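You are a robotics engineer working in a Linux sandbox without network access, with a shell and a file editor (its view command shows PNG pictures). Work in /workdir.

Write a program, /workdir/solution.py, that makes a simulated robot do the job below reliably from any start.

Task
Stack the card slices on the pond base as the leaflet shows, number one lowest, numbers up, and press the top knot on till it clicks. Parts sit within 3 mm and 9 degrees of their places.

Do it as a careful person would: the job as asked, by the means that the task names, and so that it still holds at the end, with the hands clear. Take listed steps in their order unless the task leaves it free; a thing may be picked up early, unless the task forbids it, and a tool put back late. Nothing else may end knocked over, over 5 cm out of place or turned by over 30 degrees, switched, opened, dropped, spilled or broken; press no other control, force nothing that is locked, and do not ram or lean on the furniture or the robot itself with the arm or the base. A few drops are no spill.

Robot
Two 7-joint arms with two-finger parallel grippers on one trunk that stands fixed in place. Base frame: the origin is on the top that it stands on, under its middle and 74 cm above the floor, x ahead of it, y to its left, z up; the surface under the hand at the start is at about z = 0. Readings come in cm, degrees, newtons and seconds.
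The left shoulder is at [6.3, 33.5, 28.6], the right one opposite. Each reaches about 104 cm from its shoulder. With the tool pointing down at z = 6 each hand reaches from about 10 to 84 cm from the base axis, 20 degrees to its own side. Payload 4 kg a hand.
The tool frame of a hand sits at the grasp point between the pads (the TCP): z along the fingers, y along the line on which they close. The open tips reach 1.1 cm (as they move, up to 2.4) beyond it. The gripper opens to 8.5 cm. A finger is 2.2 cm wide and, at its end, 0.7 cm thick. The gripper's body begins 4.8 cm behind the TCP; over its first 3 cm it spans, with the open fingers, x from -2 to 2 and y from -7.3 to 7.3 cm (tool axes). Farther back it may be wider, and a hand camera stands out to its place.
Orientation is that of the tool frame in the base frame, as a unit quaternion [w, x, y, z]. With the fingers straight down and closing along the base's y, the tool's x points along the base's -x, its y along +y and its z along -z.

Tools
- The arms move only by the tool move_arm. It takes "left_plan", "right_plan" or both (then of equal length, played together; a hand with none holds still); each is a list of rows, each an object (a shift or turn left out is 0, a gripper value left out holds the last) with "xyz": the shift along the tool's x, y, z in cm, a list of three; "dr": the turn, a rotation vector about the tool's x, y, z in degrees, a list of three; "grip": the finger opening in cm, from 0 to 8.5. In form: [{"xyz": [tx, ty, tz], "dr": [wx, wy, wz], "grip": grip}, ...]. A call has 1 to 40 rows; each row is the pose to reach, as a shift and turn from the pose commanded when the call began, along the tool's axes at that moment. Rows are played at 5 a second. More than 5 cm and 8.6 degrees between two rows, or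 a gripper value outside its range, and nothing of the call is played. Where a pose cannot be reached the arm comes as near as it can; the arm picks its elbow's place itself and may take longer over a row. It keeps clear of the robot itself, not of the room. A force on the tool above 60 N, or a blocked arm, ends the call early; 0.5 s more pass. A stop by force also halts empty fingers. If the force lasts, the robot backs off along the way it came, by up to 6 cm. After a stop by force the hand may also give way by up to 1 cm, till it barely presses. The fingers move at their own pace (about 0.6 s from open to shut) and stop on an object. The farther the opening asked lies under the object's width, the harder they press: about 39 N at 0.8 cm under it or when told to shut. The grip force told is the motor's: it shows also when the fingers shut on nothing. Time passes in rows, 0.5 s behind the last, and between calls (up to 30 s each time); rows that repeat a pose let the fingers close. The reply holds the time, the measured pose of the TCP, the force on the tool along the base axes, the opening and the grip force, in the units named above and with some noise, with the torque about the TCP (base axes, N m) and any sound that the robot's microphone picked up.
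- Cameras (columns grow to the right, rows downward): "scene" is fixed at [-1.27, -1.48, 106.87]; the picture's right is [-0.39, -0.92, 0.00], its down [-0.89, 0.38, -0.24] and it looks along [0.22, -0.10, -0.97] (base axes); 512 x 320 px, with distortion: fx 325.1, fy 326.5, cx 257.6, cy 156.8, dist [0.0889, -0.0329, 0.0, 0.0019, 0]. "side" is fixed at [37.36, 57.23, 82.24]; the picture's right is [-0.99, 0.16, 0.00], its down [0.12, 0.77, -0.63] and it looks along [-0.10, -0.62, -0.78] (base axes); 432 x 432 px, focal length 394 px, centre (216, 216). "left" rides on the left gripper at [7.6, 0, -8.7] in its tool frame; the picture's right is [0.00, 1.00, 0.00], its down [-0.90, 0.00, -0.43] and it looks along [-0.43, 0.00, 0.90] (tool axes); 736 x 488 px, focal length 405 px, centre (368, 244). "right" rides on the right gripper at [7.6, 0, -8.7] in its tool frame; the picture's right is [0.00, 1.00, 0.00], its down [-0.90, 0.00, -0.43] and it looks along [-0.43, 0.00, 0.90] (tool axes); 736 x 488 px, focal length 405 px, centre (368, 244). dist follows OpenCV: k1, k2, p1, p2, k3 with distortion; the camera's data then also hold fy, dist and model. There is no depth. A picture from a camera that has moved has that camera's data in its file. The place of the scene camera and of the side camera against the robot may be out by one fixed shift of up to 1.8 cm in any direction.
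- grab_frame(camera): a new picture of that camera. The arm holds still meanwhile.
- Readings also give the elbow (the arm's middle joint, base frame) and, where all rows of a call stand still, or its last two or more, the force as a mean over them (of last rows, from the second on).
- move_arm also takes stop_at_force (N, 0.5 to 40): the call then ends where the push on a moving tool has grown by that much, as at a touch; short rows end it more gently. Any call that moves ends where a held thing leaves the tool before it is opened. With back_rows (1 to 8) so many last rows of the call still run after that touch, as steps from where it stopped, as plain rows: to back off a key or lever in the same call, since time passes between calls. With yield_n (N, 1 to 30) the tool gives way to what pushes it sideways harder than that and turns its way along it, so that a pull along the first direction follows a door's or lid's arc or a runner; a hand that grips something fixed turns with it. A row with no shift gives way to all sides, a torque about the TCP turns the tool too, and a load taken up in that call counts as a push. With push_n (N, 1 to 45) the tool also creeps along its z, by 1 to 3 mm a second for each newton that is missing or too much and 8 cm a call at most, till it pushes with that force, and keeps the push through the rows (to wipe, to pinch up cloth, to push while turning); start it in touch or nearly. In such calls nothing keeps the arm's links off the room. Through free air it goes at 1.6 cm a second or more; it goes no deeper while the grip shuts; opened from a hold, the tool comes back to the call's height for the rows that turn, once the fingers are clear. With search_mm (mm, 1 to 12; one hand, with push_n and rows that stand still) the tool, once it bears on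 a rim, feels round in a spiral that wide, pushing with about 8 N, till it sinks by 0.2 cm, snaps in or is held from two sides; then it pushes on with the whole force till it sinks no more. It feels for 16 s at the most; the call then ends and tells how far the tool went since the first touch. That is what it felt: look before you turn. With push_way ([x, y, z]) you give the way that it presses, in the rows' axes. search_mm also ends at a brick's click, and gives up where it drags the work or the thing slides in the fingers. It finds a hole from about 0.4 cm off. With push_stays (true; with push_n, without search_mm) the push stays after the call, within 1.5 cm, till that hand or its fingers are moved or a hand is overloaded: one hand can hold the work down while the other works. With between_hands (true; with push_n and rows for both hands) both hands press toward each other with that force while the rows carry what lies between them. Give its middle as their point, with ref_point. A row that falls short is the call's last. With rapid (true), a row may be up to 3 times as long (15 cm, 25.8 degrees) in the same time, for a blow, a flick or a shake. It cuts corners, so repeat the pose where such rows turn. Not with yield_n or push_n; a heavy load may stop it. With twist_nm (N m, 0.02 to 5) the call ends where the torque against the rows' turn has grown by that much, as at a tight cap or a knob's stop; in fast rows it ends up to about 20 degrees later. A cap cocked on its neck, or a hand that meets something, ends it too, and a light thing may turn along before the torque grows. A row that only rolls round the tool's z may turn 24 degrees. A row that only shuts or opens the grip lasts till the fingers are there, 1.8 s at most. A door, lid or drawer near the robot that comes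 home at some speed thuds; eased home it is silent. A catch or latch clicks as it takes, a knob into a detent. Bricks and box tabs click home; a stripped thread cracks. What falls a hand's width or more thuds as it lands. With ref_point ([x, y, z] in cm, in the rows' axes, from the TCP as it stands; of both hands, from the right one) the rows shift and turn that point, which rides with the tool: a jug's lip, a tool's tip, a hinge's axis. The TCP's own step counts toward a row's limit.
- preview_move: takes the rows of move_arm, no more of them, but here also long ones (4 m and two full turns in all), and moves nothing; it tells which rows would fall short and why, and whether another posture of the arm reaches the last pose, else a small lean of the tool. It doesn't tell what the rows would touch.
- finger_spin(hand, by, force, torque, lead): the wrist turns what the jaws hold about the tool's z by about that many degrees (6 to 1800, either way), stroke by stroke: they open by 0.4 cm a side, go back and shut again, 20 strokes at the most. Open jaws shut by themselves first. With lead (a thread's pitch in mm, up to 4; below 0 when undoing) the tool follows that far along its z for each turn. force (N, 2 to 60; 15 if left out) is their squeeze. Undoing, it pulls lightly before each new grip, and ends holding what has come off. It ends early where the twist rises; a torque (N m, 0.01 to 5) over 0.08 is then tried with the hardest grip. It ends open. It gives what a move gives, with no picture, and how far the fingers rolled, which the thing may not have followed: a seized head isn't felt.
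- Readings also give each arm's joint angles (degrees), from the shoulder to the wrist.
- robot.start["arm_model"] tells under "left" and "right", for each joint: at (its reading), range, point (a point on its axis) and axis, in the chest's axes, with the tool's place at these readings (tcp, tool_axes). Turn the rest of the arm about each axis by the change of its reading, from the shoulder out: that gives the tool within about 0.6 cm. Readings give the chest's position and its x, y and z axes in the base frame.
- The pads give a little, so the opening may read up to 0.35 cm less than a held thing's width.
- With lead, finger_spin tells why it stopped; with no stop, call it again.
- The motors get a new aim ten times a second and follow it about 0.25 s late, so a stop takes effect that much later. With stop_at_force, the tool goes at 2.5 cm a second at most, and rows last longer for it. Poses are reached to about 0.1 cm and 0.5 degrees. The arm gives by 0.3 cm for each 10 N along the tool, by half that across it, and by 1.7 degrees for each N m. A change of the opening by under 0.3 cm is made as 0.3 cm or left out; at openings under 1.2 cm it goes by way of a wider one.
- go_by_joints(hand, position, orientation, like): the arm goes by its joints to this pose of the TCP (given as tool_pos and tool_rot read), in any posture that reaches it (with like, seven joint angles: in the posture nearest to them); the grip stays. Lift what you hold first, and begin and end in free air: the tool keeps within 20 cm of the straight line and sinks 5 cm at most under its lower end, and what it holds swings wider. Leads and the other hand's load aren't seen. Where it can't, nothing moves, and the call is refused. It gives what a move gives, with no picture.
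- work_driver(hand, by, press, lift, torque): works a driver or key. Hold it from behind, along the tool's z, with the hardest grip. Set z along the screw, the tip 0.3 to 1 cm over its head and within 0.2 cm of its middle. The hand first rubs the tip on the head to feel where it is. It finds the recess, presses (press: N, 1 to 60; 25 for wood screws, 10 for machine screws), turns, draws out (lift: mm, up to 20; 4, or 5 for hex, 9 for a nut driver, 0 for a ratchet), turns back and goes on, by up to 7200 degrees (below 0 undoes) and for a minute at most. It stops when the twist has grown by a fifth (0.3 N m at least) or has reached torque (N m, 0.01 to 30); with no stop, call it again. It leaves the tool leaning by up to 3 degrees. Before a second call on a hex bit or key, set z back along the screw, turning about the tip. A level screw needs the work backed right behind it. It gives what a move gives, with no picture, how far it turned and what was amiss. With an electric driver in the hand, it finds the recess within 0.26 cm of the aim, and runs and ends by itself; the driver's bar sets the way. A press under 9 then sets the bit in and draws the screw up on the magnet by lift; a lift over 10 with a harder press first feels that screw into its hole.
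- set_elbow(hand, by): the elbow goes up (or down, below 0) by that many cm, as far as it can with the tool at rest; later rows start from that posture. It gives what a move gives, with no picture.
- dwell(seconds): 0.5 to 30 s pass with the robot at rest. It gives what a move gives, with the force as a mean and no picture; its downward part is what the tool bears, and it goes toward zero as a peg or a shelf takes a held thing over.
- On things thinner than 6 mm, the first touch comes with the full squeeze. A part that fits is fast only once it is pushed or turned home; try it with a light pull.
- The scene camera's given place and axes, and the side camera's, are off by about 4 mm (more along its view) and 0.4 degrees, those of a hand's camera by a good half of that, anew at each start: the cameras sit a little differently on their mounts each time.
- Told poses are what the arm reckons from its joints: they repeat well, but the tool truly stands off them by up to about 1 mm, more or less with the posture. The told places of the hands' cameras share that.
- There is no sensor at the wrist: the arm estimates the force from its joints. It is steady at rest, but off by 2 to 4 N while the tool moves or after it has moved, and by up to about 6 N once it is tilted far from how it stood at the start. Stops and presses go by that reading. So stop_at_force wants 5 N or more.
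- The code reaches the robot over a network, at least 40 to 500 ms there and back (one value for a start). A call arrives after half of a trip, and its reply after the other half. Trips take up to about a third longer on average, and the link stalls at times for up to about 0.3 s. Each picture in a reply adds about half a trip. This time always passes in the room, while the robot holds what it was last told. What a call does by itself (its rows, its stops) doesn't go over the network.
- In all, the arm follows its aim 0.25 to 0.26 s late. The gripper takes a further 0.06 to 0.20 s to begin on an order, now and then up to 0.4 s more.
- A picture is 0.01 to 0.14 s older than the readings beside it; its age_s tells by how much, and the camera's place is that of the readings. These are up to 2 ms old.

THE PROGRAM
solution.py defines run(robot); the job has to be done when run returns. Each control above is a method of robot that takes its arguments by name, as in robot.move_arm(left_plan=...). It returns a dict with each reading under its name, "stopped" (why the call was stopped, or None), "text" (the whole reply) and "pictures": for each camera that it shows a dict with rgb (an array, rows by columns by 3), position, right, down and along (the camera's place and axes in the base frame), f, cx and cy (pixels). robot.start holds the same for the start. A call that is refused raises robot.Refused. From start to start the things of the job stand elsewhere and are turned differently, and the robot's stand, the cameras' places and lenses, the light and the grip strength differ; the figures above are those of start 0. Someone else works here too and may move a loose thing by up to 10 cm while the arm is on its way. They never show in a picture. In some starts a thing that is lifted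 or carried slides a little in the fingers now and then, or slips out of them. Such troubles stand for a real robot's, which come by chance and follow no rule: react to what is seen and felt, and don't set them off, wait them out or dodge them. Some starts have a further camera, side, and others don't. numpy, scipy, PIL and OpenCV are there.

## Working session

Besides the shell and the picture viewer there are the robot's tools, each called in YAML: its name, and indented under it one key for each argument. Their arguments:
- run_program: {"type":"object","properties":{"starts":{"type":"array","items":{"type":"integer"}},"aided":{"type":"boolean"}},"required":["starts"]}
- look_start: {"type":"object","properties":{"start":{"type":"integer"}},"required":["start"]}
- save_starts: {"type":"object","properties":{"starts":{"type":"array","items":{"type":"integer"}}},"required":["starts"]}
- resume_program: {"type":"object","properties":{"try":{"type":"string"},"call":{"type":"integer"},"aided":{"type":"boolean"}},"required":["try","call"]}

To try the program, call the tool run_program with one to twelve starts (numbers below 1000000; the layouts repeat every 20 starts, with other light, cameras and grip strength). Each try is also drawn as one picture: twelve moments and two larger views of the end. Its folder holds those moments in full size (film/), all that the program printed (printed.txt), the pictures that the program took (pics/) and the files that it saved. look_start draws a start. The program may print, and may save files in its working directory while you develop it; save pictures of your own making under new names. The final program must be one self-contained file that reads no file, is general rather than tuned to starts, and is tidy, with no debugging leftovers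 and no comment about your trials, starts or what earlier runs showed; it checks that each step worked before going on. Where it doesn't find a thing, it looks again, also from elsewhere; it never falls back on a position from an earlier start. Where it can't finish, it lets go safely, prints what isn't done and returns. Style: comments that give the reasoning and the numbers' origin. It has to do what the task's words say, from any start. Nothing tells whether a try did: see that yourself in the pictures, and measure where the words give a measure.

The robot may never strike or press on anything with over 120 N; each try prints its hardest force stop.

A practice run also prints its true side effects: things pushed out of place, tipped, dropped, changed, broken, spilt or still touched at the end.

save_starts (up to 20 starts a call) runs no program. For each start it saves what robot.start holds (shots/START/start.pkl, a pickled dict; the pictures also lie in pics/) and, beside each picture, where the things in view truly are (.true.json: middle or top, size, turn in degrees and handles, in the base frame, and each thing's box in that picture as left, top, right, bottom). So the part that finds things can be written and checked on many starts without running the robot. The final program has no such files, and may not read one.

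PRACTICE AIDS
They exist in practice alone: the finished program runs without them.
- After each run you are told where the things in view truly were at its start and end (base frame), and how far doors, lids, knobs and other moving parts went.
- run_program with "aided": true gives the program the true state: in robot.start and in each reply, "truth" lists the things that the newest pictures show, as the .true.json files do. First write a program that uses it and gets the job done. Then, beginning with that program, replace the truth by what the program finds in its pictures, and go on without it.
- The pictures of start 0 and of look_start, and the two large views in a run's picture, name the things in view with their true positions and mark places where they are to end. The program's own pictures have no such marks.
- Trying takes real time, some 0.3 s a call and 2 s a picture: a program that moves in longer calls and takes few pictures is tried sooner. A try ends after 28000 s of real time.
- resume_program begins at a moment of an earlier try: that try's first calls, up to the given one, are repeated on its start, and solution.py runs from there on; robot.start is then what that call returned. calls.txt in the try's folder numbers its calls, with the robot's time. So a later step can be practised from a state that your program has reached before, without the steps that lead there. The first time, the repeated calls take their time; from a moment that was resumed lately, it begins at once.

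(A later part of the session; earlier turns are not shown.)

```bash
cd /workdir; cat parts/10_geom.py parts/20_kit.py parts/30_view.py
```

```text
import contextlib
import copy
import heapq
import itertools

import cv2
import numpy as np
from scipy.spatial.transform import Rotation

# --------------------------------------------------------------------------
# Geometry. Lengths are in cm, angles in degrees, poses are 4 x 4 matrices.
# --------------------------------------------------------------------------

UP = np.array([0.0, 0.0, 1.0])


def pose(p=(0, 0, 0), rot=np.eye(3)):
    T = np.eye(4)
    T[:3, :3], T[:3, 3] = rot, p
    return T


def shift(x=0.0, y=0.0, z=0.0):
    return pose((x, y, z))


def turn(axis, degrees):
    """A turn about the x, y or z axis."""
    i, j = {"x": (1, 2), "y": (2, 0), "z": (0, 1)}[axis]
    c, s = np.cos(np.radians(degrees)), np.sin(np.radians(degrees))
    T = np.eye(4)
    T[i, i], T[i, j], T[j, i], T[j, j] = c, -s, s, c
    return T


def rotation(vector):
    """The matrix of a rotation vector in radians."""
    return cv2.Rodrigues(np.asarray(vector, float))[0]


def rotvec(rot):
    return Rotation.from_matrix(rot).as_rotvec()


def inv(T):
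    return pose(-T[:3, :3].T @ T[:3, 3], T[:3, :3].T)


def apply(T, points):
    return np.asarray(points) @ T[:3, :3].T + T[:3, 3]


def unit(v):
    return v / np.maximum(np.linalg.norm(v, axis=-1, keepdims=True), 1e-9)


def gap(A, B):
    """Distance and angle between two poses."""
    cos = (np.trace(A[:3, :3].T @ B[:3, :3]) - 1) / 2
    return np.linalg.norm(A[:3, 3] - B[:3, 3]), np.degrees(np.arccos(np.clip(cos, -1, 1)))


def tilt_of(T):
    return np.degrees(np.arccos(np.clip(T[2, 2], -1, 1)))


def yaw_of(T):
    return np.degrees(np.arctan2(T[1, 0], T[0, 0]))


def wrap(degrees):
    return (degrees + 180) % 360 - 180


def between(A, B, share):
    """The pose that far along the straight way from A to B."""
    rot = A[:3, :3] @ rotation(share * rotvec(A[:3, :3].T @ B[:3, :3]))
    return pose(A[:3, 3] + share * (B[:3, 3] - A[:3, 3]), rot)


def ring(a, b, z=0.0, x=0.0, n=48):
    """Points on a level ellipse with half axes a and b, anticlockwise."""
    t = np.arange(n) * 2 * np.pi / n
    return np.c_[x + a * np.cos(t), b * np.sin(t), np.full(n, z)]


def rectangle(a, b, z=0.0):
    return np.array([[a, -b, z], [a, b, z], [-a, b, z], [-a, -b, z]], float)


DOWN = np.diag([-1.0, 1.0, -1.0, 1.0])  # fingers down, camera on the robot's side


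def hand_pose(p, yaw, pitch=0.0):
    return pose(p) @ turn("z", yaw) @ turn("y", pitch) @ DOWN

# --------------------------------------------------------------------------
# The kit, measured in close pictures. A part's frame has its origin on the
# post's axis in the part's underside, z up and x towards the duck's tail.
# --------------------------------------------------------------------------

THICK = 1.0                          # of every slice
SQUARE, ROUND, HOLE_GAP = 0.54, 0.445, 3.6  # half side, radius, distance of the holes
# Body slices: the oval's middle and half axes, and the tail's tip (0: no tail).
BODY = {1: (2.3, 3.7, 2.0, 0), 2: (2.4, 4.7, 2.6, 0), 3: (2.6, 5.4, 2.9, 0),
        4: (2.7, 5.5, 2.8, 9.0), 5: (2.7, 5.1, 2.4, 9.6), 6: (2.5, 4.4, 1.8, 10.0)}
DISC = {7: 1.5, 8: 1.9, 9: 2.3, 10: 2.4, 11: 2.2, 12: 1.65}  # radii
TAIL_RADIUS = 0.3
NECK, BEAK, EYES, KNOT = 7, 9, 10, 13  # the neck is red, the other slices are yellow
SLICES, PARTS = range(1, KNOT), range(1, KNOT + 1)
TURN_OVER = shift(z=THICK) @ turn("x", 180)
BEAK_SHAPE = (1.4, 1.1, 0.85, -2.55)   # half axes, height and middle of the beak's oval
KNOT_RADIUS, KNOT_SHOULDER, KNOT_TIP, KNOT_HEIGHT = 0.88, 1.42, 0.32, 2.2
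# The base's frame lies in the pond's top, at the foot of the square post.
POND = (8.8, 6.4, 2.2, 2.8)          # half axes, thickness and middle
POST, POST_HEIGHT, CHAMFER = 0.5, 12.1, 0.38
PEG, PEG_TOP = 0.34, 13.1
DOWEL, DOWEL_TOP = 0.39, 6.0
BOARD = (15.5, 33.0, 0.9)            # half sides and thickness
# The leaflet's frame lies in the middle of its front foot, with x away from the reader.
LEAFLET_HALF, LEAFLET_FOOT, LEAFLET_HEIGHT, LEAFLET_LEAN, LEAFLET_DEPTH = 21.0, 0.5, 26.5, 30.0, 19.3


def slice_rim(number):
    """The outline of a slice's underside."""
    if number in DISC:
        return ring(DISC[number], DISC[number])
    middle, a, b, tip = BODY[number]
    points = ring(a, b, x=middle, n=96)
    if tip:
        points = np.r_[points, ring(TAIL_RADIUS, TAIL_RADIUS, x=tip - TAIL_RADIUS, n=16)]
    return points[cv2.convexHull(points[:, :2].astype(np.float32), returnPoints=False)[:, 0]]


def spaced(loop, step):
    """Points at even steps round a closed loop."""
    loop = np.r_[loop, loop[:1]]
    way = np.r_[0, np.cumsum(np.linalg.norm(np.diff(loop, axis=0), axis=1))]
    at = np.linspace(0, way[-1], int(np.ceil(way[-1] / step)), endpoint=False)
    return np.stack([np.interp(at, way, column) for column in loop.T], 1)


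def outwards(loop):
    """The normals of a level loop that runs anticlockwise."""
    return unit(np.cross(np.roll(loop, -1, 0) - np.roll(loop, 1, 0), UP))


RIM = {number: slice_rim(number) for number in SLICES}
POND_RIM = ring(POND[0], POND[1], 0, POND[3], 96)
ARROW = np.array([[-5.0, 0, 0], [-3.0, 1.0, 0], [-3.0, -1.0, 0]])  # printed on the pond


def knot_solid():
    return np.r_[ring(KNOT_RADIUS, KNOT_RADIUS), ring(KNOT_RADIUS, KNOT_RADIUS, KNOT_SHOULDER),
                 ring(KNOT_TIP, KNOT_TIP, KNOT_HEIGHT)]


def beak_solid():
    a, b, height, middle = BEAK_SHAPE
    return np.r_[ring(a, b, 0, middle, 24), ring(a, b, height, middle, 24)]


def solids_of(number):
    """A part as convex solids, each given by its corners."""
    if number == KNOT:
        return [knot_solid()]
    plate = np.r_[RIM[number], RIM[number] + THICK * UP]
    return [plate, beak_solid()] if number == BEAK else [plate]


def post_solids():
    """The square post, the peg on it and the dowel; their ends are chamfered."""
    post = np.r_[rectangle(POST, POST), rectangle(POST, POST, POST_HEIGHT - CHAMFER),
                 rectangle(POST - 0.11, POST - 0.11, POST_HEIGHT)]
    peg = np.r_[ring(PEG, PEG, POST_HEIGHT, n=24), ring(PEG, PEG, PEG_TOP - 0.13, n=24),
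                ring(PEG - 0.13, PEG - 0.13, PEG_TOP, n=24)]
    dowel = np.r_[ring(DOWEL, DOWEL, 0, HOLE_GAP, 24), ring(DOWEL, DOWEL, DOWEL_TOP - CHAMFER, HOLE_GAP, 24),
                  ring(DOWEL - 0.14, DOWEL - 0.14, DOWEL_TOP, HOLE_GAP, 24)]
    return [post, peg, dowel]


def pond_solid():
    return np.r_[POND_RIM, POND_RIM - POND[2] * UP]


def leaflet_face(height=LEAFLET_HEIGHT):
    """The corners of the printed sheet, up to that height."""
    back = (height - LEAFLET_FOOT) * np.tan(np.radians(LEAFLET_LEAN))
    return np.array([[0, LEAFLET_HALF, LEAFLET_FOOT], [0, -LEAFLET_HALF, LEAFLET_FOOT],
                     [back, -LEAFLET_HALF, height], [back, LEAFLET_HALF, height]])


def leaflet_solid():
    return np.r_[leaflet_face(), rectangle(LEAFLET_DEPTH / 2, LEAFLET_HALF) + [LEAFLET_DEPTH / 2, 0, 0]]


def middle_of(number):
    return np.array([BODY[number][0] if number in BODY else 0.0, 0.0,
                     KNOT_HEIGHT / 2 if number == KNOT else THICK / 2])


def centre_of(number, T):
    return apply(T, middle_of(number))


def face_up(T):
    return T if T[2, 2] > 0 else T @ TURN_OVER


# --------------------------------------------------------------------------
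# The hand, in the tool frame: from the robot's description and from pictures
# of one hand taken by the other.
# --------------------------------------------------------------------------

PAD_HALF, PAD_LENGTH, PAD_THICK, PAD_RUBBER = 1.1, 3.75, 0.65, 0.145
FULL_OPEN = 8.5
MOUNT = pose((7.6, 0, -8.7), np.array([[0, 1, 0], [-0.9028, 0, -0.4301], [-0.4301, 0, 0.9028]]).T)


def tip_reach(opening):
    """How far the finger tips stand beyond the TCP: each finger swings on a 5.7 cm link."""
    return np.sqrt(5.7**2 - (opening / 2 - 0.57)**2) - 3.27


def block(low, high):
    """The 8 corners of a solid between two rectangles, each (x0, x1, y0, y1, z)."""
    return np.array([[r[i], r[2 + j], r[4]] for r in (low, high) for i in (0, 1) for j in (0, 1)], float)


def finger_blocks(opening):
    h, t, w = opening / 2, tip_reach(opening), PAD_HALF
    one = [block((-w, w, h, h + PAD_THICK, t), (-w, w, h, h + PAD_THICK, t - 0.6)),
           block((-w, w, h, h + 1.35, t - 0.6), (-w, w, h, h + 1.45, t - 3.6)),
           block((-1.4, 1.4, h, h + 1.6, t - 3.6), (-1.5, 1.5, h, h + 3.3, t - 4.4)),
           block((-1.5, 1.5, h, h + 3.3, t - 4.4), (-1.9, 1.9, 0.3 + 0.12 * h, 6.8 + 0.12 * h, -7.2))]
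    return one + [b * [1, -1, 1] for b in one]


HAND_BODY = [block((-1.8, 1.8, -2.4, 2.4, -4.9), (-2.0, 2.0, -4.4, 4.4, -7.2)),      # palm
             block((-2.0, 2.0, -7.2, 7.2, -7.2), (-2.0, 2.0, -7.2, 7.2, -8.8)),      # knuckles
             block((-2.0, 2.0, -4.4, 4.4, -8.8), (-3.8, 3.8, -3.8, 3.8, -10.1)),
             block((-3.8, 3.8, -3.8, 3.8, -10.1), (-4.8, 4.8, -4.8, 4.8, -35.0)),    # wrist
             block((-5.5, -3.0, -1.8, 1.8, -8.4), (-5.5, -3.0, -1.8, 1.8, -12.4)),   # plug
             block((6.6, 9.9, -1.5, 1.5, -8.2), (3.8, 9.9, -1.5, 1.5, -13.0)),       # camera
             block((0.0, 7.4, -4.7, 4.7, -13.7), (0.0, 7.4, -4.7, 4.7, -17.3))]      # the arm's own sensor head

# --------------------------------------------------------------------------
# Seeing: known shapes are fitted to the edges in the hand cameras' pictures.
# Colours wash out under the lamps, but edges stay where they are.
# --------------------------------------------------------------------------

class View:
    """A hand camera's picture, with the camera's place corrected by the arm's calibration."""

    def __init__(self, picture, mount, opening):
        self.mount = mount
        self.image = picture["rgb"].astype(np.float32)
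        self.size = np.array(self.image.shape[1::-1])
        self.f = picture["f"]
        self.centre = np.array([picture["cx"], picture["cy"]]) - 0.5  # pixel 0 spans 0 to 1
        told = pose(picture["position"], np.c_[picture["right"], picture["down"], picture["along"]])
        self.tool = told @ inv(MOUNT)
        self.camera = self.tool @ mount
        self.eye = self.camera[:3, 3]
        self.opening = opening
        self.hidden = np.zeros(self.image.shape[:2], np.uint8)
        self.hide([apply(self.tool, b) for b in finger_blocks(opening)])

    def from_tool(self):
        """The same picture with the tool frame for its world: a held part stands still in it."""
        view = copy.copy(self)
        view.tool, view.camera, view.eye = np.eye(4), self.mount, self.mount[:3, 3]
        view.hidden = view.cover(finger_blocks(self.opening))
        return view

    def project(self, points):
        local = (points - self.eye) @ self.camera[:3, :3]
        return self.f * local[..., :2] / np.maximum(local[..., 2:], 0.3) + self.centre

    def ray(self, pixel):
        return unit(self.camera[:3, :3] @ np.r_[(pixel - self.centre) / self.f, 1])

    def cast(self, pixels, height):
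        """Where the pixels' rays meet a level plane."""
        pixels = np.asarray(pixels, float)
        rays = np.concatenate([(pixels - self.centre) / self.f, np.ones_like(pixels[..., :1])], -1)
        rays = rays @ self.camera[:3, :3].T
        return self.eye + rays * (height - self.eye[2]) / np.minimum(rays[..., 2:], -1e-3)

    def scale(self, point):
        """Pixels per cm at a point."""
        return self.f / max((point - self.eye) @ self.camera[:3, 2], 1.0)

    def cover(self, solids, margin=2):
        """The pixels that convex solids cover."""
        mask = np.zeros_like(self.hidden)
        for solid in solids:
            hull = cv2.convexHull(np.round(self.project(solid)).astype(np.int32))
            cv2.fillConvexPoly(mask, hull, 1)
            cv2.polylines(mask, [hull], True, 1, 2 * margin)
        return mask

    def hide(self, solids):
        self.hidden |= self.cover(solids)

    def shows(self, pixels, mask=None):
        """Which pixels lie in the picture and outside a mask (by default: the hidden ones)."""
        index = np.round(pixels).astype(int)
        inner = np.clip(index, 3, self.size - 4)
        mask = self.hidden if mask is None else mask
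        return (index == inner).all(-1) & (mask[inner[..., 1], inner[..., 0]] == 0)

    def sample(self, pixels, image=None):
        image = self.image if image is None else image
        flat = pixels.reshape(-1, pixels.shape[-2], 2).astype(np.float32)
        values = cv2.remap(image, flat, None, cv2.INTER_LINEAR, borderMode=cv2.BORDER_REPLICATE)
        return values.reshape(pixels.shape[:-1] + image.shape[2:])


class Edge:
    """Points along an edge, with its normals in the picture, from the thing outwards."""

    def __init__(self, points, normals, kind, weight=1.0):
        self.points, self.normals, self.kind, self.weight = points, normals, kind, weight

    def where(self, keep):
        return Edge(self.points[keep], self.normals[keep], self.kind, self.weight)


def along_loop(view, loop, kind, hole=False, weight=1.0, most=110):
    """Points some 3 pixels apart round a closed loop, sparing its sharp corners."""
    pixels = view.project(loop)
    steps = np.roll(pixels, -1, 0) - pixels
    lengths = np.linalg.norm(steps, axis=1) + 1e-9
    ends = np.cumsum(lengths)
    count = int(np.clip(ends[-1] / 3, 12, most))
    at = (np.arange(count) + 0.5) * ends[-1] / count
    i = np.searchsorted(ends, at)
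    rest = ends[i] - at
    points = np.roll(loop, -1, 0)[i] + (rest / lengths[i])[:, None] * (loop - np.roll(loop, -1, 0))[i]
    area = np.sum(pixels[:, 0] * steps[:, 1] - pixels[:, 1] * steps[:, 0])
    normals = (steps / lengths[:, None])[:, ::-1] * [1, -1] * np.sign(area) * (-1 if hole else 1)
    sharp = np.sum(normals * np.roll(normals, -1, 0), 1) < 0.6
    clear = ~(sharp[i] & (rest < 1.5)) & ~(sharp[i - 1] & (lengths[i] - rest < 1.5))
    return Edge(points, normals[i], kind, weight).where(clear)


def silhouette(view, solid, kind, **options):
    corners = cv2.convexHull(view.project(solid).astype(np.float32), returnPoints=False)[:, 0]
    return along_loop(view, solid[corners], kind, **options)


def outside(view, edge, solids):
    """The part of an edge that other solids don't cover."""
    keep = np.ones(len(edge.points), bool)
    pixels = view.project(edge.points)
    for solid in solids:
        hull = cv2.convexHull(view.project(solid).astype(np.float32))[:, 0]
        normals = unit((np.roll(hull, -1, 0) - hull)[:, ::-1] * [1, -1])
        keep &= (pixels @ normals.T - np.sum(hull * normals, 1)).max(1) > 2
    return edge.where(keep)


FACE_COLOURS = {"yellow face": np.float32([1, 0, 0]), "red face": np.float32([1, -1, 0])}


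def edge_strength(profiles, kind):
    """How much each place on the colour profiles across an edge looks like that kind of edge."""
    smooth = (profiles[:, :-2] + profiles[:, 1:-1] + profiles[:, 2:]) / 3
    inner, outer = smooth[:, :-4], smooth[:, 4:]
    step = outer - inner
    red, green, blue = step[..., 0], step[..., 1], step[..., 2]
    size = np.linalg.norm(step, axis=-1)
    if kind in FACE_COLOURS:   # out of a slice's lit face: nothing near has much more of its colour
        lit = np.maximum(inner @ FACE_COLOURS[kind], 0)
        lit = lit / (lit.max(1, keepdims=True) + 1)
        return size * lit**2 * np.clip(1 - 2.5 * (step @ FACE_COLOURS[kind]) / (size + 1), 0, 1)
    if kind == "warm":   # out of yellow card or bare wood
        return np.maximum(blue - red, 0)
    if kind == "orange":
        return np.maximum(green + 0.3 * blue - red, 0) * 1.5
    if kind == "cool":   # out of the blue pond, the green board or the white leaflet
        return np.maximum(red - blue, 0)
    if kind == "pond":   # out of the pond's lit top, the bluest thing there is
        return np.maximum(-blue, 0)
    if kind == "dark":
        return np.maximum(red + green + blue, 0) / 2
    if kind == "light":
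        return np.maximum(-red - green - blue, 0) / 2
    return size


def find_edge(view, edge, reach):
    """Look along the normals, up to reach pixels. Gives the offsets and how clear each is."""
    half = int(np.ceil(2 * reach)) + 4
    offsets = np.arange(-half, half + 1) / 2
    pixels = view.project(edge.points)[:, None] + edge.normals[:, None] * offsets[:, None]
    side = edge.normals[:, None, ::-1] * [0.7, -0.7]
    strength = edge_strength((view.sample(pixels + side) + view.sample(pixels - side)) / 2, edge.kind)
    offsets = offsets[3:-3]
    before, middle, after = strength[:, :-2], strength[:, 1:-1], strength[:, 2:]
    peaks = np.where((middle >= before) & (middle > after), middle, 0)
    best = np.argmax(np.sqrt(peaks) * np.exp(-0.5 * (offsets[1:-1] / reach)**2), 1)
    before, peak, after = (a[np.arange(len(best)), best] for a in (before, peaks, after))
    fine = (before - after) / np.minimum(2 * (before + after - 2 * peak), -1e-6)
    # Grain alone makes steps of up to 6 grey levels; from 25 on an edge is beyond doubt.
    return offsets[1:-1][best] + np.clip(fine, -0.5, 0.5) / 2, np.clip((peak - 6) / 19, 0, 1)


class Fit:
    """A fitted pose. Score: the share of the edges in view that were found in their place."""

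    def __init__(self, T, score, seen):
        self.pose, self.score, self.seen = T, score, seen


def fit(edges_of, T, views, spread, reach=0.4, rounds=6, expected=None, pivot=(0, 0, 0)):
    """Move the pose T until the edges that edges_of(view, T) gives lie on those in the views.

    spread: how far the pose may be from the expected one, as three shifts (cm) and three
    turns (degrees) along and about the base axes, or those of a matrix given with them.
    reach: how far (cm) the first round looks. The last ones look 2 pixels far.
    """
    expected = T if expected is None else expected
    spread, axes = spread if len(spread) == 2 else (spread, np.eye(3))
    prior = np.kron(np.eye(2), axes.T) / np.r_[spread[:3], np.radians(spread[3:])][:, None]
    for stage in range(rounds + 1):
        centre = apply(T, pivot)
        off = np.r_[apply(expected, pivot) - centre, rotvec(expected[:3, :3] @ T[:3, :3].T)]
        normal, right = prior.T @ prior, prior.T @ prior @ off
        scores, seen = [], []
        for view in views:
            first = max(reach * view.scale(centre), 2.0)
            pixels = first * (2 / first)**min(1, stage / max(rounds - 1, 1))
            found = shown = total = 1e-6
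            for edge in edges_of(view, T):
                total += edge.weight * len(edge.points)
                edge = edge.where(view.shows(view.project(edge.points)))
                if not len(edge.points):
                    continue
                offset, clear = find_edge(view, edge, pixels)
                shown += edge.weight * len(offset)
                found += edge.weight * np.sum(clear / (1 + (offset / 0.9)**4))
                local = (edge.points - view.eye) @ view.camera[:3, :3]
                slope = np.c_[edge.normals, -np.sum(edge.normals * local[:, :2], 1) / local[:, 2]]
                slope = (slope * view.f / local[:, 2:]) @ view.camera[:3, :3].T
                rows = np.c_[slope, np.cross(edge.points - centre, slope)]
                # Far offsets count less (Cauchy). Neighbours share their errors, hence the 1 / 4.
                weight = edge.weight * clear / (1 + (offset / (0.35 * pixels))**2) / (0.35 * pixels)**2 / 4
                normal = normal + rows.T @ (rows * weight[:, None])
                right = right + rows.T @ (weight * offset)
            scores.append(found / shown)
            seen.append(shown / total)
        if stage < rounds:
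            step = np.linalg.solve(normal, right)
            T = pose(centre + step[:3], rotation(step[3:])) @ pose(-centre) @ T
    return Fit(T, np.array(scores), np.array(seen))


def facing(T, eye):
    """A slice's pose, turned over if the eye sees its underside. But for the number, both sides look alike."""
    return T if apply(inv(T), eye)[2] > THICK / 2 else T @ TURN_OVER


def slice_edges(number, plain=False, shaded=False):
    """A slice's rim, its wall's foot where that shows and, unless plain, its holes and beak.

    Shaded by the hand, the face may be darker than the wall, so any edge will do there.
    """
    rim = RIM[number]
    holes = [rectangle(SQUARE, SQUARE, THICK)]
    if number in BODY:
        holes.append(ring(ROUND, ROUND, THICK, HOLE_GAP, 24))
    top, wall = ("any", "any") if shaded else ("red face", "orange") if number == NECK else ("yellow face", "warm")

    def edges_of(view, T):
        seen = facing(T, view.eye)
        face, under = apply(seen, rim + THICK * UP), apply(seen, rim)
        foot = outside(view, along_loop(view, under, wall, weight=0.3), [face])
        edges = [along_loop(view, face, top)]
        if not plain:
            edges += [along_loop(view, apply(seen, hole), top, hole=True, weight=1.5) for hole in holes]
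        if number == BEAK and not plain:
            beak = apply(T, beak_solid())
            foot = outside(view, foot, [beak])
            edges.append(outside(view, silhouette(view, beak, "orange", weight=0.5), [face, under]))
        return edges + [foot]
    return edges_of


def knot_edges(view, T):
    return [silhouette(view, apply(T, knot_solid()), "orange")]


def edges_in_hand(number):
    return knot_edges if number == KNOT else slice_edges(number, shaded=True)


def base_edges(stack):
    """The edges of the base that show, with the first so many slices on it."""
    def edges_of(view, T):
        post, peg, dowel = (apply(T, s) for s in post_solids())
        pile = [apply(T @ shift(z=(n - 1) * THICK), s) for n in SLICES[:stack] for s in solids_of(n)]
        level = apply(T, UP * stack * THICK)[2]
        from_above = view.eye[2] > level + 3
        pond = along_loop(view, apply(T, POND_RIM), "pond", most=160)
        edges = [outside(view, pond, [post, peg, dowel] + pile)]
        tip = silhouette(view, peg, "any", weight=1.5)
        edges.append(outside(view, tip, [post] if from_above else [post] + pile))
        for solid, others in ((post, [peg]), (dowel, [post, peg])):
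            edge = outside(view, silhouette(view, solid, "any", most=160), others)
            edges.append(edge.where(edge.points[:, 2] > level + 0.5))
        if not from_above:
            for solid in pile[-3:]:
                edges.append(outside(view, silhouette(view, solid, "any"), [s for s in pile if s is not solid] + [peg]))
        elif stack:
            top = T @ shift(z=(stack - 1) * THICK)
            edges.append(outside(view, slice_edges(stack, shaded=True)(view, top)[0], [post, peg]))
        return edges
    return edges_of


def board_edges(view, T):
    return [along_loop(view, apply(T, spaced(rectangle(*BOARD), 2.0)), "cool", most=300)]


def leaflet_edges(view, T):
    """The sheet's lower edge and the lower halves of its sides."""
    edge = along_loop(view, apply(T, spaced(leaflet_face(13.0), 2.0)), "cool", most=300)
    return [edge.where(edge.points[:, 2] < 12.0)]


def finger_edges(view, T):
    """The edges of both pads that the hand's own camera sees."""
    h, t, w = view.opening / 2, tip_reach(view.opening), PAD_HALF
    root, metal, back = t - PAD_LENGTH, h + PAD_RUBBER, h + PAD_THICK
    # From, to, a direction out of the first-named side, and what that side is.
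    lines = [((-w, h, root + 0.2), (-w, h, t - 0.5), (-1, 0, 0), "dark", 20),
             ((0.6, h, t), (-0.6, h, t), (0, 0, 1), "dark", 10),
             ((w - 0.25, h, t), (w - 0.25, back - 0.15, t), (0, 0, 1), "dark", 6),
             ((w, metal, root + 0.2), (w, metal, t - 0.5), (0, -1, 0), "light", 20),
             ((w, back, root + 0.2), (w, back, t - 1.2), (0, 1, 0), "light", 16),
             ((w, metal + 0.1, root), (w, back - 0.1, root), (0, 0, -1), "light", 6)]
    edges = []
    for mirror in ([1, 1, 1], [1, -1, 1]):
        for start, end, out, kind, count in lines:
            points = np.linspace(start, end, count)
            pixels, beyond = (view.project(apply(T, p * mirror)) for p in (points, points + 0.01 * np.array(out)))
            normal = unit((pixels[-1] - pixels[0])[::-1] * [1, -1])
            normal = normal * np.sign(normal @ (beyond[0] - pixels[0]))
            edges.append(Edge(apply(T, points * mirror), np.tile(normal, (count, 1)), kind))
    return edges


def camera_mount(picture, opening):
    """Where a hand's camera really sits, from where it sees the fingers. It is told to about 2 mm and 0.25 degrees."""
    view = View(picture, MOUNT, opening).from_tool()
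    view.hidden[:] = 0
    found = fit(finger_edges, np.eye(4), [view], (0.2, 0.2, 0.2, 0.25, 0.25, 0.25), 0.45, 10, pivot=MOUNT[:3, 3])
    return inv(found.pose) @ MOUNT, found.score[0]
```

```bash
cd /workdir; cat parts/40_find.py parts/50_world.py
```

```text
# --------------------------------------------------------------------------
# Finding things that may lie anywhere on the table.
# --------------------------------------------------------------------------

TABLE = (0.0, 70.0, -66.0, 66.0)   # the x and y range that is searched
# Spreads for fits: a thing that stands on the table, one that stands level, one that may lean.
UPRIGHT = (2.0, 2.0, 0.01, 0.05, 0.05, 3.0)
LEVEL = (1.0, 1.0, 0.3, 0.05, 0.05, 5.0)
LOOSE = (0.6, 0.6, 0.8, 10.0, 10.0, 10.0)


def table_grid(height, per_cm, area=TABLE):
    x, y = np.arange(area[0], area[1], 1 / per_cm), np.arange(area[2], area[3], 1 / per_cm)
    return np.stack(np.broadcast_arrays(x[None], y[:, None], height), -1)


def colour_slopes(views, grid, colour):
    """How a mix of colours rises along x and y of a level grid. All strong edges count alike."""
    slopes = looks = 0
    for view in views:
        pixels = view.project(grid)
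        shown = cv2.erode(view.shows(pixels).astype(np.uint8), np.ones((3, 3), np.uint8))
        slope = np.stack(np.gradient(cv2.GaussianBlur(view.sample(pixels) @ np.float32(colour), (0, 0), 0.8))[::-1])
        slopes = slopes + shown * slope / np.maximum(np.hypot(*slope), 8)
        looks = looks + shown
    return (slopes / np.maximum(looks, 1)).astype(np.float32)


def likely_places(views, points, normals, colour, yaws, count):
    """Slide an outline over the table to where that mix of colours falls most along its normals."""
    per_cm = 1.5
    half = int(per_cm * np.linalg.norm(points[:, :2], axis=1).max()) + 2
    slopes = {z: np.pad(colour_slopes(views, table_grid(z, per_cm), colour), ((0, 0), (half, half), (half, half)))
              for z in np.unique(points[:, 2])}
    grid = table_grid(0, per_cm)
    rows, columns = grid.shape[:2]
    scores = np.zeros((len(yaws), rows, columns), np.float32)
    for score, yaw in zip(scores, yaws):
        cells = np.round(apply(turn("z", yaw), points) * per_cm).astype(int) + half
        for (column, row, _), z, normal in zip(cells, points[:, 2], apply(turn("z", yaw), normals).tolist()):
            window = slopes[z][:, row:row + rows, column:column + columns]
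            score -= normal[0] * window[0] + normal[1] * window[1]
    places = []
    for _ in range(count):
        i, row, column = np.unravel_index(np.argmax(scores), scores.shape)
        places.append(shift(*grid[row, column, :2]) @ turn("z", yaws[i]))
        scores[:, np.linalg.norm(grid - grid[row, column], axis=-1) < 8] = -np.inf
    return places


def quality(found):
    """The share of a fit's edges in view that lie in place, over all views."""
    return np.sum(found.score * found.seen) / max(np.sum(found.seen), 0.3)


def best_fit(fits, bar):
    """Of the fits that are good enough, the pose with the most edges found; else None."""
    fits = [found for found in fits if quality(found) > bar]
    return max(fits, key=lambda found: np.sum(found.score * found.seen)).pose if fits else None


def find_board(views):
    rim = spaced(rectangle(*BOARD), 1.5)
    places = likely_places(views, rim, outwards(rim), (-1, 0, 1), range(-90, 90, 3), 1)
    return best_fit([fit(board_edges, T, views, UPRIGHT, reach=1.2) for T in places], 0.4)


def find_leaflet(views, board):
    # Any long edge looks like the sheet's lower one, so its short sides count as much.
    y = np.arange(-LEAFLET_HALF, LEAFLET_HALF + 0.1, 2)
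    points = np.concatenate([np.c_[0 * y, y, 0 * y + LEAFLET_FOOT]] + [leaflet_face(z)[2:] for z in (2, 4, 6, 8)])
    normals = np.array([[-1, 0, 0]] * len(y) + [[0, -2.5, 0], [0, 2.5, 0]] * 4)
    places = likely_places(views, points, normals, (-1, 0, 1), range(-60, 61, 3), 12)
    places = [T for T in places if (abs((inv(board) @ T)[:2, 3]) - BOARD[:2]).max() > 1.5][:3]  # not the board's edge
    return best_fit([fit(leaflet_edges, T, views, UPRIGHT, reach=1.5, rounds=8) for T in places], 0.4)


def find_base(views, stack):
    """The pond's oval fits either way round; the posts tell which is right."""
    level = BOARD[2] + POND[2]
    rim = spaced(ring(POND[0], POND[1], level), 1.0)
    places = likely_places(views, rim, outwards(rim), (0, 0, 1), range(0, 180, 10), 1)
    starts = [T @ turn("z", way) @ shift(-POND[3], 0, level) for T in places for way in (0, 180)]
    return best_fit([fit(base_edges(stack), T, views, LEVEL, reach=0.8, rounds=8) for T in starts], 0.5)


def dark_spots(view):
    """The pixels of spots as large as a slice's hole that are dark among something bright and warm."""
    per_cm, (x, y) = 8, view.eye[:2]
    reach = 1.5 * view.eye[2]  # farther off, the view is too flat to show holes
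    area = (max(x - reach, TABLE[0]), min(x + reach, TABLE[1]), max(y - reach, TABLE[2]), min(y + reach, TABLE[3]))
    pixels = view.project(table_grid(1.5, per_cm, area))
    image = cv2.GaussianBlur(view.sample(pixels), (0, 0), 0.8)
    filled = cv2.morphologyEx(image, cv2.MORPH_CLOSE, cv2.getStructuringElement(cv2.MORPH_ELLIPSE, (15, 15)))
    dark = cv2.GaussianBlur(1 - image[..., 0] / (filled[..., 0] + 1), (0, 0), 2.0)
    peak = (dark == cv2.dilate(dark, np.ones((9, 9), np.uint8))) & (dark > 0.15) & view.shows(pixels)
    spots = []
    for row, column in np.argwhere(peak & (filled[..., 0] > np.maximum(filled[..., 2] - 5, 90))):
        around = np.round(ring(0.95, 0.95, n=12)[:, :2] * per_cm).astype(int) + [row, column]
        around = np.clip(around, 0, np.array(dark.shape) - 1)
        reds = np.sort(image[around[:, 0], around[:, 1], 0])
        if reds[3] > 1.2 * image[row, column, 0]:  # the number may darken a quarter of the ring
            spots.append(pixels[row, column])
    return spots


LEANS = np.array([(turn("z", way) @ turn("y", lean))[:3, 2] for lean, ways in ((0, 1), (13, 6), (26, 10), (39, 12))
                  for way in np.arange(ways) * 360 / ways])
RIM_STEPS = {number: spaced(RIM[number], 0.7 if number in BODY else 0.5) for number in SLICES}
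RIM_BANDS = {number: np.array([rim + THICK * UP + side * outwards(rim) for side in (-0.22, 0.22)])
             for number, rim in RIM_STEPS.items()}


def slice_guesses(view, spot, others, number, grounds):
    """Poses of a slice that rests on the ground with its square hole at that spot.

    A body slice has its round hole at one of the other spots.
    """
    ray, rays = view.ray(spot), np.array([view.ray(other) for other in (others if number in BODY else [spot])])
    cases = np.indices((len(LEANS), len(rays), len(grounds))).reshape(3, -1)
    normals, second, ground = LEANS[cases[0]], rays[cases[1]], grounds[cases[2]]
    height = ground + THICK
    for _ in range(2):  # the hole's height and the slice's heading depend on each other
        hole = view.eye + np.outer((height - view.eye[2]) / ray[2], ray)
        depth = np.sum((hole - view.eye) * normals, 1) / np.minimum(np.sum(normals * second, 1), -0.05)
        heading = view.eye + depth[:, None] * second - hole if number in BODY else np.cross([0, HOLE_GAP, 0], normals)
        rots = np.stack([unit(heading), np.cross(normals, unit(heading)), normals], 2)
        height = ground + THICK * normals[:, 2] - (rots[:, 2] @ RIM_STEPS[number].T).min(1)
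    poses = np.tile(np.eye(4), (len(rots), 1, 1))
    poses[:, :3, :3], poses[:, :3, 3] = rots, hole - THICK * normals
    return poses[abs(np.linalg.norm(heading, axis=1) - HOLE_GAP) < 0.4] if number in BODY else poses


def best_guess(view, number, poses):
    """The pose with the most of its rim between the face's colour and another, and that share."""
    pixels = view.project(RIM_BANDS[number][:, None] @ poses[:, :3, :3].transpose(0, 2, 1) + poses[:, None, :3, 3])
    inner, outer = view.sample(pixels)
    face = np.median(inner, 1, keepdims=True)
    alike = np.clip(1.5 - np.linalg.norm(inner - face, axis=-1) / 50, 0, 1) * (inner[..., 0] > inner[..., 2] - 5)
    shown = view.shows(pixels[1])
    score = np.sum(shown * alike * np.clip(np.linalg.norm(outer - inner, axis=-1) / 30, 0, 1), 1)
    score = score / np.maximum(shown.sum(1), 0.7 * shown.shape[1]) - 0.3 * (1 - poses[:, 2, 2])
    return poses[np.argmax(score)], score.max()


def number_box(number):
    """Points all over the printed number: between the holes, or beside a disc's hole."""
    if number in BODY:
        return table_grid(THICK, 8, (1.2, 2.6, -0.9, 0.9)).reshape(-1, 3)
    width = (0.2 if number < EYES else 0.33) * DISC[number]
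    return table_grid(THICK, 12, (-width, width, -0.88 * DISC[number], -0.72)).reshape(-1, 3)


def darkness(views, T, points):
    """How much darker than the slice's face these points of it are, as a mean over the last axis."""
    total = weights = 0
    for view in views:
        pixels = view.project(apply(T, points))
        face = np.percentile(view.sample(view.project(apply(T, ring(1.1, 1.1, THICK))))[:, 0], 80)
        weight = view.shows(pixels) * view.scale(T[:3, 3])**2
        total = total + np.sum(weight * (1 - view.sample(pixels)[..., 0] / (face + 1)), -1)
        weights = weights + np.sum(weight, -1)
    return total / np.maximum(weights, 1e-6)


def number_shows(view, T, number):
    """Whether the number is printed on this side of a slice; None if its place is hidden."""
    pixels = view.project(apply(T, number_box(number)))
    shown = view.shows(pixels)
    if shown.mean() < 0.7:
        return None
    dark, light = np.percentile(view.sample(pixels)[shown, 0], (8, 90))
    # Far print blurs: its contrast is over 0.012 for each pixel per cm, that of a shadow under 0.007.
    return 1 - dark / (light + 1) > min(0.01 * view.scale(T[:3, 3]), 0.33)


def is_orange(colours):
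    """Between red and yellow in hue, and far more saturated than the wood."""
    red, green, blue = np.moveaxis(colours, -1, 0)
    hue = (green - blue) / np.maximum(red - blue, 1)
    return (red > 80) & (red - blue > 0.45 * red) & (hue > 0.15) & (hue < 0.58)


def beak_shows(views, T):
    """The share of the beak's top that is orange, if the slice lies like this."""
    top = apply(T, ring(0.4, 0.4, BEAK_SHAPE[2], -3.1, 8))
    return max(is_orange(view.sample(view.project(top))).mean() for view in views)


def turned_to_number(views, T, number):
    """Turn a disc about its axis till the square hole's corners, the number and a beak lie as they should."""
    turns = [turn("z", yaw) for yaw in range(0, 360, 5)]
    compass = ring(0.63, 0.63, THICK, n=8)  # in the hole towards its corners, on the face between them
    corners, sides, printed = (darkness(views, T, np.array([apply(t, p) for t in turns]))
                               for p in (compass[1::2], compass[::2], number_box(number)))
    beak = [0.2 * beak_shows(views, T @ t) for t in turns] if number == BEAK else 0
    return T @ turns[np.argmax(corners - sides + printed + beak)]


def fit_slice(views, T, number, spread=LOOSE, reach=0.4):
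    """Fit a slice of which the place is roughly known, but not which side is up, nor a disc's heading."""
    T, pivot = facing(T, views[-1].eye), middle_of(number)
    if number in DISC:
        plain = fit(slice_edges(number, plain=True), T, views, spread, reach, 4, pivot=pivot).pose
        T, reach = turned_to_number(views, plain, number), 0.15
    found = fit(slice_edges(number), T, views, spread, reach, pivot=pivot)
    shows = [number_shows(view, found.pose, number) for view in views]
    if not any(shows) and any(answer is not None for answer in shows):
        found.pose = found.pose @ TURN_OVER
    return found


def merit_of(found, number, views, world):
    """How sure it is that a fit shows this part: about 1 for the right one, under 0.6 for none."""
    # A slice of nearly the same size fits too, but then it floats or is sunk in.
    merit = quality(found) - 0.2 * max(abs(world.air_under(number, found.pose)) - 0.3, 0)
    if number == BEAK:
        merit += 0.4 * beak_shows(views, found.pose) - 0.2
    return merit - 0.4 * (1 - found.seen.max())


def grounds_at(view, spot, world):
    """The heights of the surfaces on which a slice with its hole at that spot may rest."""
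    near = np.concatenate([view.cast(spot, z) + ring(2.5, 2.5, n=8) for z in (1.5, 4.0, 6.5, 9.5)])
    heights = world.support(near)
    heights = heights[near[:, 2] - heights < 2.6]
    # What lies on the pond or the stack may as well lean against it from the board.
    return np.unique(np.r_[heights, min(heights.min(), BOARD[2])].round(1))


def find_slices(view, numbers, world):
    """The slices with these numbers that a view shows, as {number: (merit, pose)}."""
    spots = dark_spots(view)
    places = [view.cast(spot, 1.5) for spot in spots]
    options = []
    for spot, place in zip(spots, places):
        others = [s for s, p in zip(spots, places) if 0.5 < np.linalg.norm(p - place) / HOLE_GAP < 1.6]
        grounds = grounds_at(view, spot, world)
        guesses = {n: slice_guesses(view, spot, others, n, grounds) for n in numbers if others or n in DISC}
        guesses = {n: best_guess(view, n, poses) for n, poses in guesses.items() if len(poses)}
        bar = max([0.4] + [0.8 * score for _, score in guesses.values()])
        options += [(score, n, spot, T) for n, (T, score) in guesses.items() if score >= bar]
    fits, taken = [], np.zeros_like(view.hidden)
    for _, number, spot, T in sorted(options, key=lambda option: -option[0]):
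        if view.shows(spot, taken):
            found = fit_slice([view], T, number)
            fits.append((merit_of(found, number, [view], world), number, spot, found.pose))
            if number in BODY and fits[-1][0] > 0.93:  # no need to try its number and round hole too
                taken |= view.cover([apply(found.pose, solids_of(number)[0])])
    chosen, taken = {}, np.zeros_like(view.hidden)
    for merit, number, spot, T in sorted(fits, key=lambda entry: -entry[0]):
        if merit > 0.55 and number not in chosen and view.shows(spot, taken):
            chosen[number] = (merit, T)
            taken |= view.cover([apply(T, solids_of(number)[0])])
    return chosen


def find_knot(view, world):
    """The knot as (merit, pose), or None. The beak, the pond's arrow and the leaflet are orange too."""
    known = [apply(T, s) for n, T in world.parts.items() if n != KNOT for s in solids_of(n)]
    known += [apply(world.base, ARROW), apply(world.seat(KNOT), knot_solid())]
    known += [apply(world.seat(BEAK), beak_solid())] if world.stack >= BEAK else []
    orange = is_orange(cv2.GaussianBlur(view.image, (0, 0), 0.8)) & ((view.cover(known, 3) | view.hidden) == 0)
    blobs = cv2.morphologyEx(orange.astype(np.uint8), cv2.MORPH_OPEN, np.ones((3, 3), np.uint8))
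    _, _, stats, centres = cv2.connectedComponentsWithStats(blobs)
    options = []
    for area, pixel in zip(stats[1:, cv2.CC_STAT_AREA], centres[1:]):
        middle = view.cast(pixel, world.ground(view.cast(pixel, KNOT_RADIUS)) + KNOT_RADIUS)
        # Its outline covers 2.4 to 3.8 square cm.
        if 1.0 < area / view.scale(middle)**2 < 7.0 and TABLE[0] < middle[0] < TABLE[1]:
            found = fit_knot([view], middle)
            options.append((merit_of(found, KNOT, [view], world), found.pose))
    return max((option for option in options if option[0] > 0.6), key=lambda option: option[0], default=None)


def fit_knot(views, middle):
    """The knot rests on its side, on its cone or on its foot, with any heading."""
    rests = [(0, 0)] + [(yaw, tilt) for yaw in range(0, 360, 45) for tilt in (90, 125)]
    spread, pivot = (0.5, 0.5, 0.4, 12.0, 12.0, 25.0), middle_of(KNOT)
    starts = [pose(middle) @ turn("z", yaw) @ turn("y", tilt) @ pose(-pivot) for yaw, tilt in rests]
    return max((fit(knot_edges, T, views, spread, 0.4, 5, pivot=pivot) for T in starts), key=quality)


def find_on_post(views, number, world):
    """The pose of a part that has the post through its hole, whether down on its seat or stuck on the way; or None."""
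    seat, spread = world.seat(number), (0.08, 0.08, 0.5, 3.0, 3.0, 3.0)
    edges_of = knot_edges if number == KNOT else slice_edges(number, shaded=True)
    fits = []
    for height in np.arange(0, world.post_top()[2] - seat[2, 3], 0.4):
        found = fit(edges_of, shift(z=height) @ seat, views, spread, 0.25)
        if world.on_post(found.pose) and found.pose[2, 3] > seat[2, 3] - 0.4:  # lower, it is the slice before
            fits.append(found)
            if quality(found) > 0.8:
                break
    return best_fit(fits, 0.6)


def find_in_hand(view, number, held):
    """Fit a part between the fingers. It may have slid along the pads, by up to about 1 cm."""
    spread, pivot, fits = (0.3, 0.1, 0.3, 3.0, 6.0, 6.0), middle_of(number), []
    for along, out in ((0, 0), (0.5, 0), (-0.5, 0), (0, 0.5), (0.6, 0.5), (-0.6, 0.5), (1.1, 0.3), (-1.1, 0.3)):
        T = shift(along, 0, out) @ held
        # The lit face's edges lead the fit home from farther off than edges of any kind.
        starts = [T] if number == KNOT else [T, fit(slice_edges(number), T, [view], spread, 0.4, pivot=pivot).pose]
        fits += [fit(edges_in_hand(number), start, [view], spread, 0.25, 8, pivot=pivot) for start in starts]
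        if max(map(quality, fits)) > 0.85:
            break
    return max(fits, key=quality)

# --------------------------------------------------------------------------
# What stands where, and how near a hand comes to it.
# --------------------------------------------------------------------------

def sheet(corners, step):
    """Points all over a flat four-sided face."""
    a, b, _, d = corners
    u, v = (np.linspace(0, 1, int(np.linalg.norm(side) / step) + 2) for side in (b - a, d - a))
    return (a + u[:, None, None] * (b - a) + v[None, :, None] * (d - a)).reshape(-1, 3)


def skin_of(number):
    """Points about 4 mm apart on a part's surface."""
    if number == KNOT:
        return np.r_[knot_solid()[::4], ring(KNOT_RADIUS, KNOT_RADIUS, KNOT_SHOULDER / 2, n=12)]
    rim, middle = RIM[number], middle_of(number) * [1, 1, 0]
    face = [spaced(middle + share * (rim - middle), 0.8) + THICK * UP for share in (0.25, 0.5, 0.75)]
    wall = [spaced(rim, 0.4) + z * UP for z in (0, THICK / 2, THICK)]
    return np.concatenate(face + wall + solids_of(number)[1:])


def balls(points, radius=0.0):
    return np.c_[points, np.full(len(points), radius)]


SKIN = {number: skin_of(number) for number in PARTS}
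POSTS_SKIN = np.concatenate([rectangle(POST, POST, z) for z in np.arange(0, POST_HEIGHT + 0.1, 0.55)]
                            + [ring(PEG, PEG, z, n=8) for z in (PEG_TOP - 0.5, PEG_TOP)]
                            + [ring(DOWEL, DOWEL, z, HOLE_GAP, 6) for z in np.linspace(0, DOWEL_TOP, 12)])
LEAFLET_SKIN = np.concatenate([sheet(leaflet_face(4.0), 0.5), sheet(leaflet_face(), 1.0)]
                              + [spaced(leaflet_solid()[corners], 1.0) for corners in ([0, 3, 5], [1, 2, 4])])
WALL_BEHIND, WALL_RIGHT = 40.0, 67.0  # from the board's middle
# The mast between the arms, as a row of balls, and the surfaces of the two columns that the arms stand on.
TRUNK = np.concatenate([balls(np.linspace((0, 0, 0), (0, 0, 70), 30), 7.0)]
                       + [balls(ring(4.9, 4.9, z, 6.3, 24) + [0, y, 0]) for y in (-33.5, 33.5) for z in range(0, 30, 2)])


class Hand:
    """A hand, with what it holds, as blocks in the tool frame."""

    def __init__(self, opening, load=None, held=None):
        blocks = finger_blocks(opening) + HAND_BODY
        if load:
            (x0, y0, z0), (x1, y1, z1) = SKIN[load].min(0), SKIN[load].max(0)
            blocks = blocks + [apply(held, block((x0, x1, y0, y1, z0), (x0, x1, y0, y1, z1)))]
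        blocks = np.array(blocks)
        a, b, c = (blocks[:, corners] for corners in ([0, 4, 0, 2, 0, 1], [1, 5, 1, 3, 2, 3], [2, 6, 4, 6, 4, 5]))
        normals = unit(np.cross(b - a, c - a))
        normals *= np.sign(np.sum(normals * (a - blocks.mean(1, keepdims=True)), -1, keepdims=True))
        self.normals, self.offsets = normals.reshape(-1, 3), np.sum(normals * a, -1).ravel()
        self.corners = blocks.reshape(-1, 3)
        self.low, self.high = self.corners.min(0), self.corners.max(0)

    def room(self, T, obstacles):
        """The distance to the nearest of these balls, if that is under 2 cm."""
        local, margin = apply(inv(T), obstacles[:, :3]), obstacles[:, 3:] + 2
        near = ((local > self.low - margin) & (local < self.high + margin)).all(1)
        if not near.any():
            return 2.0
        sides = (local[near] @ self.normals.T - self.offsets).reshape(near.sum(), -1, 6)
        beyond = np.maximum(np.maximum(sides[..., ::2], sides[..., 1::2]), 0)  # each pair of opposite faces
        return min(2.0, np.min(np.linalg.norm(beyond, axis=2).min(1) - obstacles[near, 3]))

    def lowest(self, T):
        return apply(T, self.corners)[:, 2].min()


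EMPTY_HANDS = [Hand(opening) for opening in np.arange(0, FULL_OPEN + 0.05, 0.1)]


def hand_of(opening):
    return EMPTY_HANDS[int(round(10 * np.clip(opening, 0, FULL_OPEN)))]


class World:
    def __init__(self):
        self.board = self.leaflet = self.base = None
        self.parts = {}   # the poses of the loose parts, by number
        self.stack = 0    # how many parts are on the post

    def seat(self, number):
        return self.base @ shift(z=POST_HEIGHT if number == KNOT else (number - 1) * THICK)

    def stacked(self):
        return [(number, self.seat(number)) for number in PARTS[:self.stack]]

    def post_top(self):
        return apply(self.base, PEG_TOP * UP)

    def on_post(self, T):
        x, y, z = (inv(self.base) @ T)[:3, 3]
        return np.hypot(x, y) < 0.4 and z < PEG_TOP

    def ground(self, points):
        """The height of the table, the board or the pond under these points."""
        on_board = (abs(apply(inv(self.board), points)[..., :2]) < BOARD[:2]).all(-1)
        oval = (apply(inv(self.base), points)[..., :2] - [POND[3], 0]) / POND[:2]
        return np.where(np.sum(oval**2, -1) < 1, BOARD[2] + POND[2], on_board * BOARD[2])

    def support(self, points, loose=()):
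        """The same, but counting the stack and these loose slices, each (number, pose)."""
        height = self.ground(points)
        for number, T in [*self.stacked(), *loose]:
            if number != KNOT:
                local, normals = apply(inv(face_up(T)), points), outwards(RIM[number])
                within = (local @ normals.T - np.sum(RIM[number] * normals, 1)).max(1) < -0.1
                top = points[:, 2] - local[:, 2] + THICK
                height = np.where(within & (local[:, 2] > 0.1), np.maximum(height, top), height)
        return height

    def air_under(self, number, T):
        """The gap between a part and what it should rest on; below 0 it would be sunk in."""
        if self.on_post(T) and T[2, 3] > self.seat(number)[2, 3] - 0.4:
            return 0.0
        # A part that is noted at the very same place is this one under another number, not one beneath it.
        beneath = [(n, P) for n, P in self.parts.items()
                   if n != number and 1.5 < np.linalg.norm(centre_of(n, P) - centre_of(number, T)) < 12]
        points = apply(T, SKIN[number])
        return np.min(points[:, 2] - self.support(points, beneath))


class Obstacles:
    """All that a hand must keep off just now, but for the part that it is after."""

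    def __init__(self, world, other_arm, but=None):
        self.world = world
        self.things, self.steps = np.r_[TRUNK, other_arm], np.zeros((0, 4))
        if world.base is not None:
            loose = [apply(T, SKIN[n]) for n, T in world.parts.items() if n != but]
            fixed = [apply(world.base, POSTS_SKIN), apply(world.leaflet, LEAFLET_SKIN)]
            self.things = np.r_[self.things, balls(np.concatenate(loose + fixed))]
            stacked = [apply(T, SKIN[n]) for n, T in world.stacked()]
            edges = [apply(world.board, spaced(rectangle(*BOARD), 0.5)), apply(world.base, spaced(POND_RIM, 0.5))]
            self.steps = balls(np.concatenate(stacked + edges))

    def room(self, hand, T):
        """The hand's distance from the things and from the walls just beyond the table."""
        room = hand.room(T, self.things)
        if self.world.base is None:
            return room
        corners = apply(inv(self.world.board) @ T, hand.corners)
        return min(room, WALL_BEHIND - corners[:, 0].max(), WALL_RIGHT + corners[:, 1].min())

    def air(self, hand, T):
        """The hand's height over the table, the board, the pond and the stack."""
        corners = apply(T, hand.corners)
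        ground = self.world.ground(corners) if self.world.base is not None else 0
        return min(hand.room(T, self.steps), np.min(corners[:, 2] - ground))
```

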